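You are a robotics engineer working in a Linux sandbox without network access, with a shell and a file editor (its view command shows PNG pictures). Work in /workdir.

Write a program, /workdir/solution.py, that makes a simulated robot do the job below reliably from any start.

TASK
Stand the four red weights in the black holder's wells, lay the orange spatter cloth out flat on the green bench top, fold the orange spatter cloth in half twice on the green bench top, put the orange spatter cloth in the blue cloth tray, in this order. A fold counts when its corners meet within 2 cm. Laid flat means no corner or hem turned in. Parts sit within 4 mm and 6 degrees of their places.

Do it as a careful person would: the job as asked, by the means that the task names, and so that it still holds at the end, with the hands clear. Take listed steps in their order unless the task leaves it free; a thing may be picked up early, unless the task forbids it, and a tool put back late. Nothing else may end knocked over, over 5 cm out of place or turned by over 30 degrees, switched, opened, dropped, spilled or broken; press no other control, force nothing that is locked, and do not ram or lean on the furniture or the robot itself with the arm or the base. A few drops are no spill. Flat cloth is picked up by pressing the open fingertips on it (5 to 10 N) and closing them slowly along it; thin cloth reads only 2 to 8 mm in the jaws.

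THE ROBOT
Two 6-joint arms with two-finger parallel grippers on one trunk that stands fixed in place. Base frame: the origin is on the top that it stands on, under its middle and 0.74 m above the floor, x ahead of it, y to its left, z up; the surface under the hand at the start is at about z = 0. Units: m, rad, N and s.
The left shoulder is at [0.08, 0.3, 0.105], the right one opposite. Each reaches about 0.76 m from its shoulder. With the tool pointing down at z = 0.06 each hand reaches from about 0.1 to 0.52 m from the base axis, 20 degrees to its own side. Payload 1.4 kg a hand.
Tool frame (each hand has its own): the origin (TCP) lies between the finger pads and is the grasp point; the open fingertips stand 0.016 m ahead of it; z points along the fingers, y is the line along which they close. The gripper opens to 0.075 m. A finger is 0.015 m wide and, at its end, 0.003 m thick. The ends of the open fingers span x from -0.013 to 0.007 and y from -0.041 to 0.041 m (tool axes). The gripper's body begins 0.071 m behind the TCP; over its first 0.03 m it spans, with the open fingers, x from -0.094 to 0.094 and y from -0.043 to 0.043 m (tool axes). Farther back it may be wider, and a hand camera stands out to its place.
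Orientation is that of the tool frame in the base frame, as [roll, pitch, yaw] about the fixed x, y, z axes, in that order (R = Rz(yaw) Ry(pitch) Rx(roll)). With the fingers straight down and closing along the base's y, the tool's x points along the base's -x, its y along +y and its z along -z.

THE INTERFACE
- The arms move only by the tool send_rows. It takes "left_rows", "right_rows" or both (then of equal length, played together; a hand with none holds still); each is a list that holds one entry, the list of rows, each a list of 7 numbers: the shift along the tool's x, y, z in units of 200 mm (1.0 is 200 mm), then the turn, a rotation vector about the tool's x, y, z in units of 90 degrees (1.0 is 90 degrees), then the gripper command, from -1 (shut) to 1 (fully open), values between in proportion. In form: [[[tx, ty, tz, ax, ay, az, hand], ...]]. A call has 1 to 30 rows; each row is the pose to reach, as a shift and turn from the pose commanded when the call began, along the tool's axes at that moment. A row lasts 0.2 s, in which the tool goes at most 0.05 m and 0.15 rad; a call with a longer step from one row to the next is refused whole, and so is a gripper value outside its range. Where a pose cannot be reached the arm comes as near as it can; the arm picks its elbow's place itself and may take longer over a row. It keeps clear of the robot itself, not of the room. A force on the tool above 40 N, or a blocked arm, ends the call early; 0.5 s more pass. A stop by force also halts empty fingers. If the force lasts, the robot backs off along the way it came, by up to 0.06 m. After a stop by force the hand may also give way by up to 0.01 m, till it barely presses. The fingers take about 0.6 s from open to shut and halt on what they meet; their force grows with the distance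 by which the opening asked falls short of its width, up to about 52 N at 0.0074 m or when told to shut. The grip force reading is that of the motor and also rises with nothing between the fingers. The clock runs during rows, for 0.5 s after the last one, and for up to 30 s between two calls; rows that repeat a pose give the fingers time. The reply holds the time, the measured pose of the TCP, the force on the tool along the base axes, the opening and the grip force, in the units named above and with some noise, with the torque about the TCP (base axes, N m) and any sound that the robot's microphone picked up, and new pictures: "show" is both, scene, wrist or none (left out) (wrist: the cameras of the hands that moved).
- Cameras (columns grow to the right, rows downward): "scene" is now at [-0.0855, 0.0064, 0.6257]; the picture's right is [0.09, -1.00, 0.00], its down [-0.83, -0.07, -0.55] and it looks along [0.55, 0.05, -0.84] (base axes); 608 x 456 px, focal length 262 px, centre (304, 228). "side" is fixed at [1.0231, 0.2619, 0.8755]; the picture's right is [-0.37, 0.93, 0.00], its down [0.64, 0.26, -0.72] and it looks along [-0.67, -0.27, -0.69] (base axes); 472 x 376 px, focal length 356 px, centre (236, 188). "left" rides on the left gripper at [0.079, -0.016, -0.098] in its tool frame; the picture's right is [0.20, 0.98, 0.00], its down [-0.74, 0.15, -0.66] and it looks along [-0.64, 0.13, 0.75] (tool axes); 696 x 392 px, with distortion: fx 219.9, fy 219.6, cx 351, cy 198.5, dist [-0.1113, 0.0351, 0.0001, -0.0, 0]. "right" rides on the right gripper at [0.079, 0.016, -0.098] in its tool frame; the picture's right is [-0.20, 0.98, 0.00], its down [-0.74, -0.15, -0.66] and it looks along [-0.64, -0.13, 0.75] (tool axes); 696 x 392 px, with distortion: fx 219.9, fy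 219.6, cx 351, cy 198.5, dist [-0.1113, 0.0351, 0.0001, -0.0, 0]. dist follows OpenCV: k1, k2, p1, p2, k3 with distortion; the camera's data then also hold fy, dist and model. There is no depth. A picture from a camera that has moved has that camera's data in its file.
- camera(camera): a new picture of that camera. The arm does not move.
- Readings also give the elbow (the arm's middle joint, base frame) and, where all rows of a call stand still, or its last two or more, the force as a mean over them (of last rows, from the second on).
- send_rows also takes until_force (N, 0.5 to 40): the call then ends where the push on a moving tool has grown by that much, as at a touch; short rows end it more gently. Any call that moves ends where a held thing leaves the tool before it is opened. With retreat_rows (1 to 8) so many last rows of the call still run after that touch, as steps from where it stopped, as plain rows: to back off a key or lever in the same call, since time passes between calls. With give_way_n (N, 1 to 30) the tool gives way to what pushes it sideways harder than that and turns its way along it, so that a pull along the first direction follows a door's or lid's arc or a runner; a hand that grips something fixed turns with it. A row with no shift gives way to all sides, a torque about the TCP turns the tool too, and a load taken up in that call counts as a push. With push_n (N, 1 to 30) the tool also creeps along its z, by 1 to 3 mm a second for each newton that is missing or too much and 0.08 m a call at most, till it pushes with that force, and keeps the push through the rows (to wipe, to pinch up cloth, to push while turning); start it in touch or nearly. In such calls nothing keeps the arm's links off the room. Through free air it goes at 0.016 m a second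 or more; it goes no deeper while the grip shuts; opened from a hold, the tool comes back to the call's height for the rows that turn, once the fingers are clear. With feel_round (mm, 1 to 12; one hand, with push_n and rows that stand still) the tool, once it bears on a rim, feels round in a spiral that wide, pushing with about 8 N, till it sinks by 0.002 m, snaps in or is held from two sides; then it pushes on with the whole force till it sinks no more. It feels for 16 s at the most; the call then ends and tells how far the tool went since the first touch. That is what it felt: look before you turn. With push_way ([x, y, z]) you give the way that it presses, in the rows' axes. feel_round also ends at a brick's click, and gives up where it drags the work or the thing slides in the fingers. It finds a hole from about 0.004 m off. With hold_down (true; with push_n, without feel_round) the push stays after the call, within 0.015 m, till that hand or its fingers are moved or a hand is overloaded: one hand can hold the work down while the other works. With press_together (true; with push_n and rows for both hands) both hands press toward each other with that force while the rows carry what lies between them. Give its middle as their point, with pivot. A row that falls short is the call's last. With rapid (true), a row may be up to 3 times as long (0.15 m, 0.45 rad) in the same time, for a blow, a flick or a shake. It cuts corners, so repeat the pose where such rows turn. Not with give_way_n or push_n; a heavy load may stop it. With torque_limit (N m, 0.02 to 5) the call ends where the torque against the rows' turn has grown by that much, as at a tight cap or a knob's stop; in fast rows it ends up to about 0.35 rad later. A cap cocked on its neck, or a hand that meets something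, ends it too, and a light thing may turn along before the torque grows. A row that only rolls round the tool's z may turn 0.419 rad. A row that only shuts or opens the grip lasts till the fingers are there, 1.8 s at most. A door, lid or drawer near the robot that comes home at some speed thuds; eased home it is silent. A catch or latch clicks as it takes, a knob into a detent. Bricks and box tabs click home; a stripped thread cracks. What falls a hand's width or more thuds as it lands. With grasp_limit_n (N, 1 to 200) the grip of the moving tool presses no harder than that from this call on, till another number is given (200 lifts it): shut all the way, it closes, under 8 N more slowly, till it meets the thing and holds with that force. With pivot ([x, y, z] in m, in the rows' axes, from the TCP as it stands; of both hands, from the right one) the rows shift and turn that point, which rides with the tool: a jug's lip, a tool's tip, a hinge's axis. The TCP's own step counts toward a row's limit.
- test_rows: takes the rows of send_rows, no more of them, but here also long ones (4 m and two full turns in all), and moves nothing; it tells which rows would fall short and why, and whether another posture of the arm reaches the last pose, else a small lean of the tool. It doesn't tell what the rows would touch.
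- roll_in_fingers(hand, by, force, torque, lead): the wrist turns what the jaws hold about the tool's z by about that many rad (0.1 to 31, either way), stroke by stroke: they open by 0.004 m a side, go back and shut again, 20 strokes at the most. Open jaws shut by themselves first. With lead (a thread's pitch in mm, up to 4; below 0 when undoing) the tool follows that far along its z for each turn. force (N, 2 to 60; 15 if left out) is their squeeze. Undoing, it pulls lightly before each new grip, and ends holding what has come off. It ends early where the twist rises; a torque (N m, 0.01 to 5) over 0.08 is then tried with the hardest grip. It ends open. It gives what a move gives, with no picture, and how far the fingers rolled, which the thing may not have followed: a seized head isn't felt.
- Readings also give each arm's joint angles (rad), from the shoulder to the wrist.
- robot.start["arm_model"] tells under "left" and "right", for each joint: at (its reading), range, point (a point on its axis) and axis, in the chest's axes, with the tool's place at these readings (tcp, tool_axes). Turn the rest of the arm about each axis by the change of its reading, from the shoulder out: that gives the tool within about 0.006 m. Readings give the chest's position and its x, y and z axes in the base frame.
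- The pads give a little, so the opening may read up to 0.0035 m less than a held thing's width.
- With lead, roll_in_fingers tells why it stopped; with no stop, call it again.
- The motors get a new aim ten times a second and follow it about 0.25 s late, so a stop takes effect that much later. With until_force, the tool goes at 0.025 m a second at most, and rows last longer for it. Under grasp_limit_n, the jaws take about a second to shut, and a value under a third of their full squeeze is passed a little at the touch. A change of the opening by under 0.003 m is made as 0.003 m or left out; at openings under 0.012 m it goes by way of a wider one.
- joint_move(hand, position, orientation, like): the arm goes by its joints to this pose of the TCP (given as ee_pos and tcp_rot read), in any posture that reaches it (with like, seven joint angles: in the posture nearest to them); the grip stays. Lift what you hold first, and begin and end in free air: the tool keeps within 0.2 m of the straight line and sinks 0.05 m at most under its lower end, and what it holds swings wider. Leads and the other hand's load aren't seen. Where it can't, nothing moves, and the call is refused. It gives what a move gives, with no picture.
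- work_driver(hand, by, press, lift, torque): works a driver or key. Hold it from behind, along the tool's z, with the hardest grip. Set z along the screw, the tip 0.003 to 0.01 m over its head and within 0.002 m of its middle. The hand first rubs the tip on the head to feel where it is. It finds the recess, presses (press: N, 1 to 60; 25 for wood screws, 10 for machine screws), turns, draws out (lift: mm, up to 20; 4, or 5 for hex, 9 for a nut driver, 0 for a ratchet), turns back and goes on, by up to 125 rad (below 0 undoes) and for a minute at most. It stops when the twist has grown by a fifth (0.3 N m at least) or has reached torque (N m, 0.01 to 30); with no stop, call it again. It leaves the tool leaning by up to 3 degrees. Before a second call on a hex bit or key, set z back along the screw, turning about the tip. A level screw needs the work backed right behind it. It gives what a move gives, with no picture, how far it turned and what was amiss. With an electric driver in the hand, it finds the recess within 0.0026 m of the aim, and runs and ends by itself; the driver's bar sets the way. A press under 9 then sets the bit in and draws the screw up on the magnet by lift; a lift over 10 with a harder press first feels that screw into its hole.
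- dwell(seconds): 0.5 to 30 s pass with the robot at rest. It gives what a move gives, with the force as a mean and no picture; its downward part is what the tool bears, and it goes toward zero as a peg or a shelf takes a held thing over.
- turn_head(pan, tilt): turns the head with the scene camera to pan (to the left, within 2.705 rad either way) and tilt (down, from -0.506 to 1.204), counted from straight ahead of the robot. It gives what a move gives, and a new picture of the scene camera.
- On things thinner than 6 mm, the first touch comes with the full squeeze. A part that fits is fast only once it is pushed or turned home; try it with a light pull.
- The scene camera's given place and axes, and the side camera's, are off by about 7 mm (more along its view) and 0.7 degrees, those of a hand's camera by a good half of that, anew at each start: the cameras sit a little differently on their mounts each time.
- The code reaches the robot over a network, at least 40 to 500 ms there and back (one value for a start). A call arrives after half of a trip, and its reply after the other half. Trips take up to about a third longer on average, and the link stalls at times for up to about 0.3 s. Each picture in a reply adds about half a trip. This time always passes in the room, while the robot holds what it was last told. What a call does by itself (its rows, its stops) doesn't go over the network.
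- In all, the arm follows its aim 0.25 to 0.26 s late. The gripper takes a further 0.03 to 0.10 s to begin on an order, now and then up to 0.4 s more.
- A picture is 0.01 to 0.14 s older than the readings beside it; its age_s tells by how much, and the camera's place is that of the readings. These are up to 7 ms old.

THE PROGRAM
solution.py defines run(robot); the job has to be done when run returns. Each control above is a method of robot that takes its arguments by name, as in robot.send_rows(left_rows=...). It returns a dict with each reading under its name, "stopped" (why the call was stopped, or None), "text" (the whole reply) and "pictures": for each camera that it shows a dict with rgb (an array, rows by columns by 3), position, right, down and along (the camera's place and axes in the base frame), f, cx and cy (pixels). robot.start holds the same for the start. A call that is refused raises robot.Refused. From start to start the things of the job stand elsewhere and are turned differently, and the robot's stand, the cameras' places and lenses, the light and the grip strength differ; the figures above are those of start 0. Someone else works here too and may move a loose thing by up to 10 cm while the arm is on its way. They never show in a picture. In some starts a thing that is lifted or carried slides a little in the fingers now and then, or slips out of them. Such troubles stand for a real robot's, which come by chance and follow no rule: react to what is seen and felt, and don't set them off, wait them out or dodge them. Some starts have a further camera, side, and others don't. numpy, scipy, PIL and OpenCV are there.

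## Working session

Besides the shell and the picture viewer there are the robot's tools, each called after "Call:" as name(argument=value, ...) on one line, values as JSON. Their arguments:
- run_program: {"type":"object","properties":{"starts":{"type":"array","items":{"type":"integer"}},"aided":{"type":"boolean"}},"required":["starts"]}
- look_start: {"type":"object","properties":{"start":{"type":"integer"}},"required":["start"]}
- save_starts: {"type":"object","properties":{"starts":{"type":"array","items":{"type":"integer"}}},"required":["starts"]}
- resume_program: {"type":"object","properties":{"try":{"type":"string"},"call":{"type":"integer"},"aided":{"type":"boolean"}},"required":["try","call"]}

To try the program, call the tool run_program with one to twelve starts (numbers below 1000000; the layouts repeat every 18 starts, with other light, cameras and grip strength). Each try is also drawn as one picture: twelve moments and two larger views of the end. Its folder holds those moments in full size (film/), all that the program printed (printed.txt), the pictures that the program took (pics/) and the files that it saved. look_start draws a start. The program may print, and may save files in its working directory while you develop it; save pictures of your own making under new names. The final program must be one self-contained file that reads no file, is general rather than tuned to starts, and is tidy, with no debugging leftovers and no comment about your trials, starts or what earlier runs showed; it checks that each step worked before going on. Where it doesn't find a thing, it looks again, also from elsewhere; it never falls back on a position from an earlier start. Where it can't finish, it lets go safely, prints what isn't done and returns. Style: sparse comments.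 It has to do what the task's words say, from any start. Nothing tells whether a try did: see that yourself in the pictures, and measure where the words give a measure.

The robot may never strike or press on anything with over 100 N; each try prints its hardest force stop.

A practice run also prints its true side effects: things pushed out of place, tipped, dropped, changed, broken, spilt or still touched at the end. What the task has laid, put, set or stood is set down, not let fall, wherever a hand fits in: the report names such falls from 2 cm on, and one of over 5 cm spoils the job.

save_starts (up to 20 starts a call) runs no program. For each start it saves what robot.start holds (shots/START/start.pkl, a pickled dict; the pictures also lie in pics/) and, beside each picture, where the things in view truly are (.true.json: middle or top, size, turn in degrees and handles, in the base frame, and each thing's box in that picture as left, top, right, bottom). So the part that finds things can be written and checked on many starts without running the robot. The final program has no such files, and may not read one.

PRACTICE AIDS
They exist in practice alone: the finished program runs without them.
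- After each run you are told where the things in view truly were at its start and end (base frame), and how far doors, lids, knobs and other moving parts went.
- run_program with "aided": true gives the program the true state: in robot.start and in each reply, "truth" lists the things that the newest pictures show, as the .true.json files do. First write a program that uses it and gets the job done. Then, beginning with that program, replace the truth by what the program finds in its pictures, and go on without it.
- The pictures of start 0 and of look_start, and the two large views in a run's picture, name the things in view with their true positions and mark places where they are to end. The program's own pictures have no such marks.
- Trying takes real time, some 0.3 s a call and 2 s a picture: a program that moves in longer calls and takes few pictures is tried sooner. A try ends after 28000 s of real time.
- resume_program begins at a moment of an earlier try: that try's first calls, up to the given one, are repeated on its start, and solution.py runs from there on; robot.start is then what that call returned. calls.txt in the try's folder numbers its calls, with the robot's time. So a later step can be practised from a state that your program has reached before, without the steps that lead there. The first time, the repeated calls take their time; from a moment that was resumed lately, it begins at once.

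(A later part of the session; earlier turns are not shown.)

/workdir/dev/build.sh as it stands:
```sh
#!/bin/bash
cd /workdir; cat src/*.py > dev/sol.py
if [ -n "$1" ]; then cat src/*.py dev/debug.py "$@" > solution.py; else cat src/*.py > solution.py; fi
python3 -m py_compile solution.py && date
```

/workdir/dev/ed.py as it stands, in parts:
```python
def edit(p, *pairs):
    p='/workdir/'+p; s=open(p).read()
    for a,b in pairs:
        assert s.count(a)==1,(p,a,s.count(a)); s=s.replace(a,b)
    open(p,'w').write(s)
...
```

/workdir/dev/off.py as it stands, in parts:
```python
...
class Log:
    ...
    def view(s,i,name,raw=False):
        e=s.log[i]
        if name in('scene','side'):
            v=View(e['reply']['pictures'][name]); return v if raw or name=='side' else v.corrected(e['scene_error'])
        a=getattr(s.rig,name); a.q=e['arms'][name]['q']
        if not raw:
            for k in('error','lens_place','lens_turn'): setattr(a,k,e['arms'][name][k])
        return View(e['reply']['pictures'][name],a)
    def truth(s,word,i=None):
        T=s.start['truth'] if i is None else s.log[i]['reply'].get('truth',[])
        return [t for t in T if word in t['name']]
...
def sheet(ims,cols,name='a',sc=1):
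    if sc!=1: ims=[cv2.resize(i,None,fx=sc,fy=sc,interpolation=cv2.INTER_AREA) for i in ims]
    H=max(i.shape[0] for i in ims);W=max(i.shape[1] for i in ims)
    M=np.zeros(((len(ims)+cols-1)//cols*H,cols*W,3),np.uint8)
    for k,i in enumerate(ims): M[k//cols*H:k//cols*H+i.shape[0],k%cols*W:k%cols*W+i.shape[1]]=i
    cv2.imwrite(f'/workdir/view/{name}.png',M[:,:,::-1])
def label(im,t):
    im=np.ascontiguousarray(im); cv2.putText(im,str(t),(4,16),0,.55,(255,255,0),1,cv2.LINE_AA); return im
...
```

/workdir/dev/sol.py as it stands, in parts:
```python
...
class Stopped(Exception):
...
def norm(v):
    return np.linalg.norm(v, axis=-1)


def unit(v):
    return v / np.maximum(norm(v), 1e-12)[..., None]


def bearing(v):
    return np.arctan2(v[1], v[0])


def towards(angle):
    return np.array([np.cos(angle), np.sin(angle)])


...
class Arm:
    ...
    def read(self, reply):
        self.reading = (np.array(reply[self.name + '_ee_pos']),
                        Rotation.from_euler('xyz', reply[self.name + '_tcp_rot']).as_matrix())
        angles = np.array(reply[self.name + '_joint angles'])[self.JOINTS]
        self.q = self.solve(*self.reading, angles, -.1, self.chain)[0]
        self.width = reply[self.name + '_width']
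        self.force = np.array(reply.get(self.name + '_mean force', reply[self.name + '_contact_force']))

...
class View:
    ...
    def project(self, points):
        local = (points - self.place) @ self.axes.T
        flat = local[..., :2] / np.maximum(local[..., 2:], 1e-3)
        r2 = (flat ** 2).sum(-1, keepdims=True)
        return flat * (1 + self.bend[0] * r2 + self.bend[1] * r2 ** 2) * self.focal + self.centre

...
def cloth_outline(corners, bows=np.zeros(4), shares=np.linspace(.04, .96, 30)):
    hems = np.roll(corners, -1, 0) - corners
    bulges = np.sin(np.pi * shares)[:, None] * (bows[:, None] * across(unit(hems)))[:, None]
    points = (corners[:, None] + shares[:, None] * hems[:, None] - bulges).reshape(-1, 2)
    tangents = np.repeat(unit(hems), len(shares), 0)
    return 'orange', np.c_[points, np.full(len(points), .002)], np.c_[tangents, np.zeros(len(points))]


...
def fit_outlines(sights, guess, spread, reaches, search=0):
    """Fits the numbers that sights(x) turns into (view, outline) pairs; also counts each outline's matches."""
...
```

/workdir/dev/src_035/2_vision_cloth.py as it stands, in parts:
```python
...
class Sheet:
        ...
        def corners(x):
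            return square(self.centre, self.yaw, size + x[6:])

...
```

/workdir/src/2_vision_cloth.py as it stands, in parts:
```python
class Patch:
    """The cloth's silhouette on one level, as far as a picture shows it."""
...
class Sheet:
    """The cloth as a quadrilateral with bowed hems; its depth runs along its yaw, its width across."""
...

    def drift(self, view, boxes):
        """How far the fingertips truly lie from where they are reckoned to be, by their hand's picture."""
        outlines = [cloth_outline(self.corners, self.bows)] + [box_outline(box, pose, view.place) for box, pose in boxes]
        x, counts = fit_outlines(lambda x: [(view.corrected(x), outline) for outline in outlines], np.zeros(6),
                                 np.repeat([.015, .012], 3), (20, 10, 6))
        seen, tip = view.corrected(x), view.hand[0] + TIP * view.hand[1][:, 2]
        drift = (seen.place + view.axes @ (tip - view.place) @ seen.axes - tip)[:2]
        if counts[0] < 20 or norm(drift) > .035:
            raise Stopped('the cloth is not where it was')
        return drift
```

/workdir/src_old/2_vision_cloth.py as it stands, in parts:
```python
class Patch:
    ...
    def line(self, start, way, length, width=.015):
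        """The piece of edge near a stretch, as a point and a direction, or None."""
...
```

```bash
cd /workdir/dev; cat > t_f5.py <<'E'
from off import *
I=lambda x:np.round(1000*np.array(x)).astype(int).tolist()
for d in sorted(sum((glob.glob('/workdir/runs/'+a) for a in sys.argv[1:]),[])):
    L=Log(d); tags=[(i,e.get('tag','').split(' ',1)[-1]) for i,e in enumerate(L.log) if 'tag' in e]
    for k,(i,t) in enumerate(tags):
        if t!='pinched' or k+2>=len(tags) or tags[k+1][1]!='hanging': continue
        C=lambda j:np.array(L.truth('spatter',j)[0]['own_corners'])
        ip=[j for j,t in tags[:k] if t.startswith('find')][-1]; ends=[j for j,t in tags[k:] if t.startswith('find')]
        C0,C1,Ch,C2=C(ip),C(i),C(tags[k+1][0]),C(ends[0]); C3=C(ends[min(1,len(ends)-1)])
        near=np.argsort(C0[:,0])[:2]; far=np.argsort(C0[:,0])[2:]; two=norm(C0[near[0]]-C0[near[1]])<.1
        if two: continue
        key=(lambda s:s[np.argsort(-C0[s,1])]); near,far=key(near),key(far)
        u=unit((C0[near[0]]+C0[far[0]]-C0[near[1]]-C0[far[1]])[:2]); u3=unit((C3[near[0]]+C3[far[0]]-C3[near[1]]-C3[far[1]])[:2])
        print(d[-3:],'order',np.r_[near,far],'yaw %.2f'%(bearing(u)-np.pi/2),'flat shear',I((C0[far]-C0[near])[:,:2]@u),'pinched',I((C1[far]-C1[near])[:,:2]@u),'hang',I((Ch[far]-Ch[near])[:,1]),'laid',I((C2[far]-C2[near])[:,1]),'turned',I((C3[far]-C3[near])[:,:2]@u3),'x',I((C2[far]-C2[near])[:,0]), 'w',I([norm(C0[near[0]]-C0[near[1]]),norm(C0[far[0]]-C0[far[1]])]),'d',I(norm(C0[near]-C0[far])))
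E
python3 t_f5.py '055*' '050*'
```

```text
144 order [3 0 2 1] yaw -0.03 flat shear [6, 9] pinched [4, 5] hang [7, 10] laid [1, 4] turned [2, 5] x [-2, -3] w [409, 406] d [413, 412]
146 order [2 1 3 0] yaw -0.10 flat shear [-3, -2] pinched [-9, -12] hang [-11, -18] laid [-10, -11] turned [-11, -11] x [19, -2] w [411, 410] d [410, 412]
147 order [3 0 2 1] yaw 0.07 flat shear [4, 3] pinched [3, 3] hang [12, 13] laid [12, 12] turned [-8, 20] x [-8, 11] w [407, 408] d [412, 413]
147 order [3 0 2 1] yaw 0.01 flat shear [1, 7] pinched [2, 7] hang [7, 7] laid [-2, 8] turned [-2, 8] x [-8, 2] w [408, 402] d [408, 415]
148 order [0 1 3 2] yaw -0.02 flat shear [-4, -13] pinched [-9, -17] hang [-4, -11] laid [-2, -2] turned [-3, -3] x [-1, -2] w [400, 409] d [414, 407]
149 order [0 1 3 2] yaw -0.09 flat shear [1, -2] pinched [3, 2] hang [2, 0] laid [2, 3] turned [1, 3] x [-1, 0] w [408, 410] d [414, 397]
150 order [2 3 1 0] yaw 0.06 flat shear [-6, -6] pinched [-6, -16] hang [-7, -11] laid [-9, -6] turned [-12, -7] x [15, 1] w [408, 408] d [409, 415]
151 order [1 0 2 3] yaw -0.01 flat shear [6, 7] pinched [6, 9] hang [6, 3] laid [2, 5] turned [1, 5] x [0, -3] w [407, 406] d [415, 415]
152 order [3 2 0 1] yaw -0.10 flat shear [13, 8] pinched [13, 9] hang [18, 9] laid [10, 9] turned [10, 10] x [-1, 3] w [400, 406] d [409, 414]
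153 order [3 0 2 1] yaw -0.00 flat shear [16, 8] pinched [8, 4] hang [19, 16] laid [21, 16] turned [54, 76] x [-28, -1] w [400, 408] d [405, 413]
154 order [3 0 2 1] yaw -0.12 flat shear [20, 0] pinched [10, 10] hang [11, 8] laid [2, 4] turned [5, 6] x [-32, -30] w [394, 414] d [418, 410]
154 order [1 0 2 3] yaw 0.00 flat shear [0, -7] pinched [6, 5] hang [18, 13] laid [12, 16] turned [-2, 0] x [-33, 4] w [402, 409] d [416, 409]
154 order [3 0 2 1] yaw -0.05 flat shear [2, -3] pinched [6, 9] hang [10, 20] laid [6, 14] turned [6, 14] x [-14, 3] w [402, 407] d [414, 411]
155 order [3 0 2 1] yaw -0.07 flat shear [8, 12] pinched [7, 6] hang [8, 8] laid [3, 4] turned [3, 4] x [-2, 0] w [404, 400] d [408, 407]
156 order [1 0 2 3] yaw 0.03 flat shear [13, 13] pinched [12, 15] hang [9, 14] laid [6, 7] turned [6, 8] x [-1, -1] w [404, 404] d [411, 415]
157 order [2 3 1 0] yaw 0.01 flat shear [-1, 0] pinched [-6, -8] hang [-2, -6] laid [0, 1] turned [0, 1] x [0, -3] w [408, 407] d [416, 406]
158 order [3 0 2 1] yaw -0.03 flat shear [9, 11] pinched [10, 10] hang [10, 11] laid [7, 7] turned [6, 7] x [0, -1] w [408, 406] d [412, 411]
159 order [0 1 3 2] yaw -0.02 flat shear [-2, 2] pinched [-9, -3] hang [-13, -10] laid [-12, -12] turned [-12, -12] x [0, -8] w [409, 405] d [415, 411]
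160 order [1 0 2 3] yaw 0.03 flat shear [1, 3] pinched [7, 5] hang [5, 3] laid [1, 3] turned [2, 3] x [-1, 0] w [408, 406] d [414, 413]
161 order [2 3 1 0] yaw 0.06 flat shear [-11, 5] pinched [-19, -10] hang [-13, -14] laid [-15, -9] turned [-8, -8] x [-8, -16] w [411, 395] d [401, 408]
162 order [3 0 2 1] yaw -0.00 flat shear [14, 9] pinched [10, 10] hang [15, 10] laid [8, 7] turned [7, 6] x [-2, -1] w [406, 411] d [412, 415]
162 order [3 2 0 1] yaw -0.02 flat shear [14, 3] pinched [9, 12] hang [3, 3] laid [1, 5] turned [1, 5] x [-1, -1] w [394, 405] d [415, 414]
163 order [1 2 0 3] yaw 0.01 flat shear [21, 13] pinched [26, 12] hang [14, 6] laid [16, 2] turned [11, 2] x [15, -2] w [402, 409] d [396, 414]
164 order [3 0 2 1] yaw 0.04 flat shear [8, 7] pinched [5, 8] hang [7, 6] laid [2, 3] turned [1, 4] x [-1, -1] w [405, 406] d [412, 414]
165 order [3 0 2 1] yaw -0.01 flat shear [14, 5] pinched [7, 10] hang [13, 12] laid [5, 7] turned [5, 7] x [-3, 0] w [398, 407] d [412, 415]
166 order [1 0 2 3] yaw 0.04 flat shear [3, 13] pinched [3, 3] hang [1, 1] laid [0, 1] turned [-1, 1] x [13, 0] w [410, 401] d [406, 416]
```

```bash
cd /workdir/dev; cat > t_tmp.py <<'E'
from off import *
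ims=[]
for d in sorted(glob.glob('/workdir/runs/055*')):
    L=Log(d); tags=[(i,e.get('tag','').split(' ',1)[-1]) for i,e in enumerate(L.log) if 'tag' in e]
    for k,(i,t) in enumerate(tags):
        if t!='pinched' or k+2>=len(tags) or tags[k+1][1]!='hanging': continue
        v=L.view(i,'scene'); C=np.array(L.truth('spatter',i)[0]['own_corners']); two=np.sort(norm(C[0]-C))[1]<.1
        u=v.project(np.array([.37,C[:,1].mean()*(1-two),0])).astype(int); im=v.rgb[u[1]-85:u[1]+95,u[0]-110:u[0]+110]
        ims.append((two,label(cv2.resize(im,None,fx=1.35,fy=1.35),d[-3:])))
sheet([i for t,i in ims if not t][:6]+[i for t,i in ims if t],6)
E
python3 t_tmp.py
```

```text
(no output)
```

View /workdir/view/a.png

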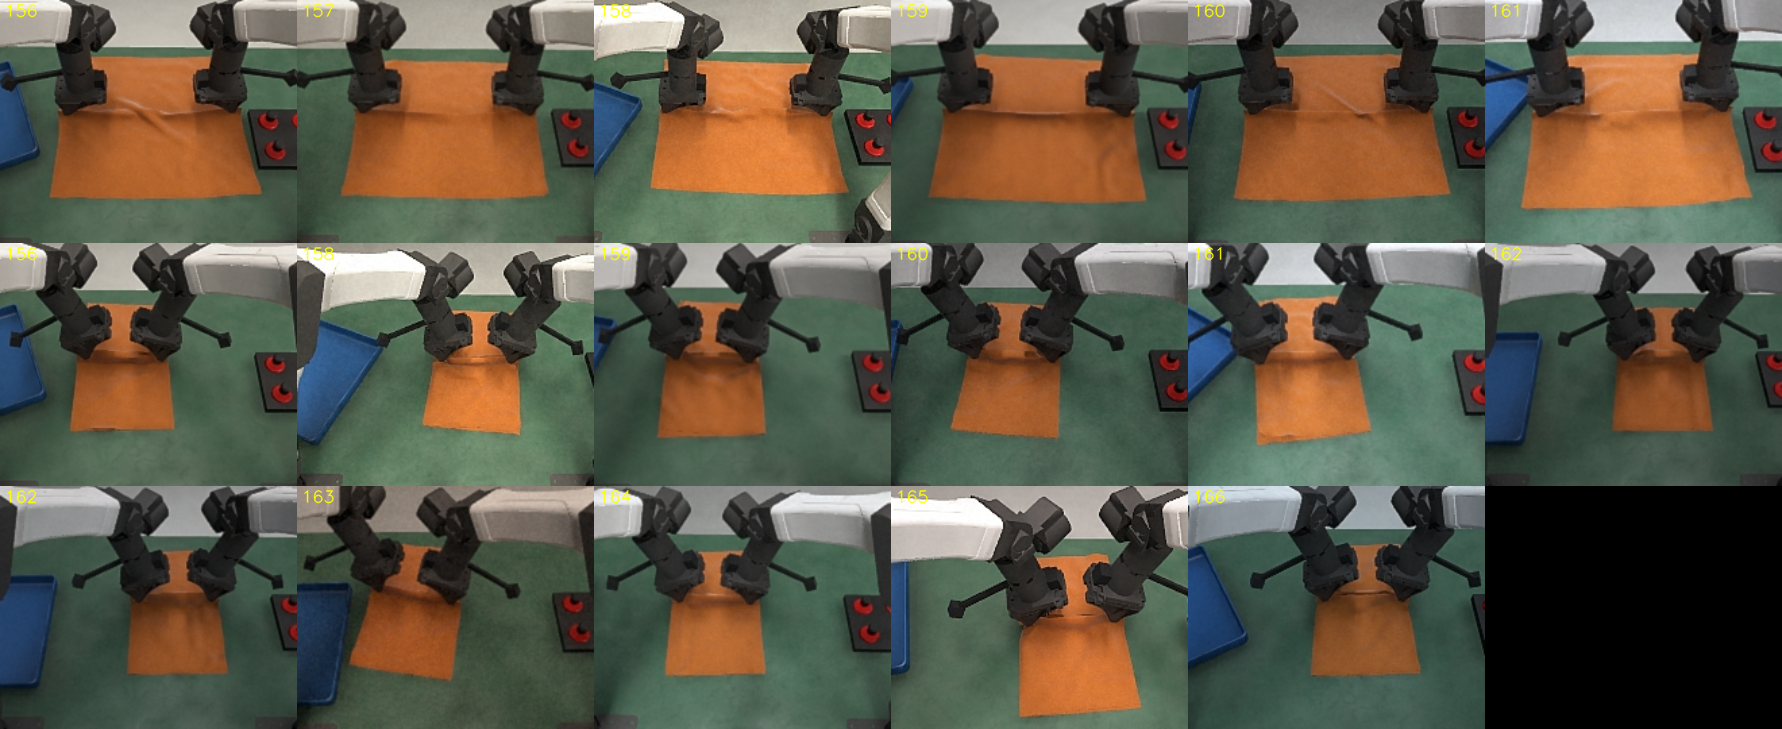

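```bash
cd /workdir/dev; cp -r ../src src_055; cat ed.py; cat > /tmp/p.py <<'E'
from ed import *
edit('2_vision_cloth.py', '''    def drift(self, view, boxes):''', '''    def gather(self, view, length):
        """Follows the near and the far hem, after about this length of cloth has been gathered between them."""
        inward = np.outer([1, -1, -1, 1], towards(self.yaw))

        def sights(x):
            colour, *lines = cloth_outline(self.corners + x[:, None] * inward, self.bows)
            return [(view, (colour, *(line.reshape(4, -1, 3)[k] for line in lines))) for k in (1, 3)]

        x, counts = fit_outlines(sights, np.full(4, length / 2), .008, (4, 2, 2))
        if min(counts) < 6:
            raise Stopped('the hems are not to be seen')
        self.corners = self.corners + x[:, None] * inward

    def drift(self, view, boxes):''')
E
PYTHONPATH=. python3 /tmp/p.py; ./build.sh; cat > t_tmp.py <<'E'
from off import *
I=lambda x:np.round(1000*np.array(x)).astype(int).tolist()
f0=sol.fit_outlines
def f(*a,**k):
    x,c=f0(*a,**k); f.c=c; return x,c
sol.fit_outlines=f
for d in sorted(glob.glob('/workdir/runs/055*')):
    L=Log(d); tags=[(i,e.get('tag','').split(' ',1)[-1]) for i,e in enumerate(L.log) if 'tag' in e]
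    for k,(i,t) in enumerate(tags):
        if t!='pinched' or k+2>=len(tags) or tags[k+1][1]!='hanging': continue
        ip=[j for j,t in tags[:k] if t.startswith('find')][-1]
        v0=L.view(ip,'scene'); s=Sheet(v0,Patch(v0)); c0=s.corners.copy()
        C0,C1=[np.array(L.truth('spatter',j)[0]['own_corners']) for j in (ip,i)]; two=np.sort(norm(C0[0]-C0))[1]<.1
        s.gather(L.view(i,'scene'),.068 if two else .04)
        m=np.abs((s.corners-c0)@towards(s.yaw)); T=np.abs((C1-C0)[:,:2]@towards(s.yaw))
        print(d[-3:],'F2' if two else 'F1','nr fr fl nl',I(m),f.c,'true',[I(T[norm(C0[:,:2]-c)<.04]) for c in c0],'asym R,L',I([m[0]-m[1],m[3]-m[2]]))
E
python3 t_tmp.py | sort -k2,2 -s
```

```text
def edit(p, *pairs):
    p='/workdir/'+p; s=open(p).read()
    for a,b in pairs:
        assert s.count(a)==1,(p,a,s.count(a)); s=s.replace(a,b)
    open(p,'w').write(s)
def between(p, a, b, new):
    p='/workdir/'+p; s=open(p).read(); i=s.index(a); j=s.index(b,i) if b else len(s)
    open(p,'w').write(s[:i]+new+s[j:])
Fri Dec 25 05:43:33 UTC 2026Traceback (most recent call last):
  File "/tmp/p.py", line 2, in <module>
    edit('2_vision_cloth.py', '''    def drift(self, view, boxes):''', '''    def gather(self, view, length):
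    ~~~~^^^^^^^^^^^^^^^^^^^^^^^^^^^^^^^^^^^^^^^^^^^^^^^^^^^^^^^^^^^^^^^^^^^^^^^^^^^^^^^^^^^^^^^^^^^^^^^^^^^^^
            """Follows the near and the far hem, after about this length of cloth has been gathered between them."""
            ^^^^^^^^^^^^^^^^^^^^^^^^^^^^^^^^^^^^^^^^^^^^^^^^^^^^^^^^^^^^^^^^^^^^^^^^^^^^^^^^^^^^^^^^^^^^^^^^^^^^^^^^
    ...<10 lines>...
    
    
        def drift(self, view, boxes):''')
        ^^^^^^^^^^^^^^^^^^^^^^^^^^^^^^^^^
  File "/workdir/dev/ed.py", line 2, in edit
    p='/workdir/'+p; s=open(p).read()
                       ~~~~^^^
FileNotFoundError: [Errno 2] No such file or directory: '/workdir/2_vision_cloth.py'
Traceback (most recent call last):
  File "/workdir/dev/t_tmp.py", line 14, in <module>
    s.gather(L.view(i,'scene'),.068 if two else .04)
    ^^^^^^^^
AttributeError: 'Sheet' object has no attribute 'gather'
```

```bash
cd /workdir/dev; cat > ed.py <<'E'
def edit(p, *texts):
    p='/workdir/src/'+p; s=open(p).read()
    for a,b in zip(texts[::2],texts[1::2]):
        assert s.count(a)==1,(p,a,s.count(a)); s=s.replace(a,b)
    open(p,'w').write(s)
def between(p, a, b, new):
    p='/workdir/src/'+p; s=open(p).read(); i=s.index(a); j=s.index(b,i) if b else len(s)
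    open(p,'w').write(s[:i]+new+s[j:])
E
PYTHONPATH=. python3 /tmp/p.py; ./build.sh; python3 t_tmp.py | sort -k2,2 -s
```

```text
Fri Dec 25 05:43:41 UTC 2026
156 F1 nr fr fl nl [13, 17, 8, 17] [25, 28] true [[19], [18], [15], [18]] asym R,L [-4, 9]
157 F1 nr fr fl nl [15, 23, 16, 20] [26, 30] true [[16], [26], [20], [21]] asym R,L [-8, 3]
158 F1 nr fr fl nl [15, 19, 16, 16] [24, 30] true [[16], [21], [21], [16]] asym R,L [-4, 0]
159 F1 nr fr fl nl [17, 32, 14, 16] [24, 30] true [[17], [36], [19], [16]] asym R,L [-16, 2]
160 F1 nr fr fl nl [15, 14, 14, 18] [25, 30] true [[16], [18], [18], [20]] asym R,L [1, 5]
161 F1 nr fr fl nl [18, 27, 11, 17] [25, 30] true [[16], [33], [17], [17]] asym R,L [-10, 6]
162 F1 nr fr fl nl [12, 18, 18, 14] [24, 30] true [[15], [20], [21], [15]] asym R,L [-5, -5]
162 F1 nr fr fl nl [10, 20, 19, 9] [25, 23] true [[17], [21], [24], [16]] asym R,L [-10, -11]
163 F1 nr fr fl nl [21, 14, 16, 21] [25, 29] true [[22], [18], [18], [19]] asym R,L [7, 6]
164 F1 nr fr fl nl [15, 14, 18, 15] [24, 30] true [[18], [18], [22], [15]] asym R,L [0, -4]
165 F1 nr fr fl nl [12, 19, 13, 18] [19, 26] true [[19], [19], [17], [20]] asym R,L [-7, 5]
166 F1 nr fr fl nl [15, 17, 9, 25] [25, 29] true [[16], [20], [18], [28]] asym R,L [-2, 16]
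156 F2 nr fr fl nl [39, 36, 25, 36] [24, 30] true [[], [], [27, 33], [35, 39]] asym R,L [2, 11]
158 F2 nr fr fl nl [30, 39, 32, 37] [17, 30] true [[31, 39], [39, 37], [], []] asym R,L [-9, 5]
159 F2 nr fr fl nl [44, 30, 31, 28] [23, 29] true [[], [], [29, 31], [28, 32]] asym R,L [13, -3]
160 F2 nr fr fl nl [26, 37, 28, 39] [18, 29] true [[], [], [28, 35], [39, 43]] asym R,L [-11, 11]
161 F2 nr fr fl nl [42, 19, 20, 29] [26, 29] true [[], [], [21, 18], [35, 30]] asym R,L [23, 9]
162 F2 nr fr fl nl [32, 37, 30, 27] [14, 30] true [[33, 33], [37, 35], [], []] asym R,L [-6, -4]
162 F2 nr fr fl nl [27, 34, 40, 26] [11, 30] true [[29, 28], [37, 38], [], []] asym R,L [-7, -14]
163 F2 nr fr fl nl [31, 31, 37, 31] [16, 30] true [[], [], [39, 40], [30, 32]] asym R,L [0, -6]
164 F2 nr fr fl nl [32, 31, 38, 28] [17, 30] true [[], [], [38, 38], [28, 28]] asym R,L [0, -10]
165 F2 nr fr fl nl [34, 33, 33, 27] [24, 30] true [[35, 36], [34, 31], [], []] asym R,L [1, -6]
166 F2 nr fr fl nl [37, 35, 38, 38] [12, 30] true [[38, 44], [37, 37], [], []] asym R,L [2, 0]
```

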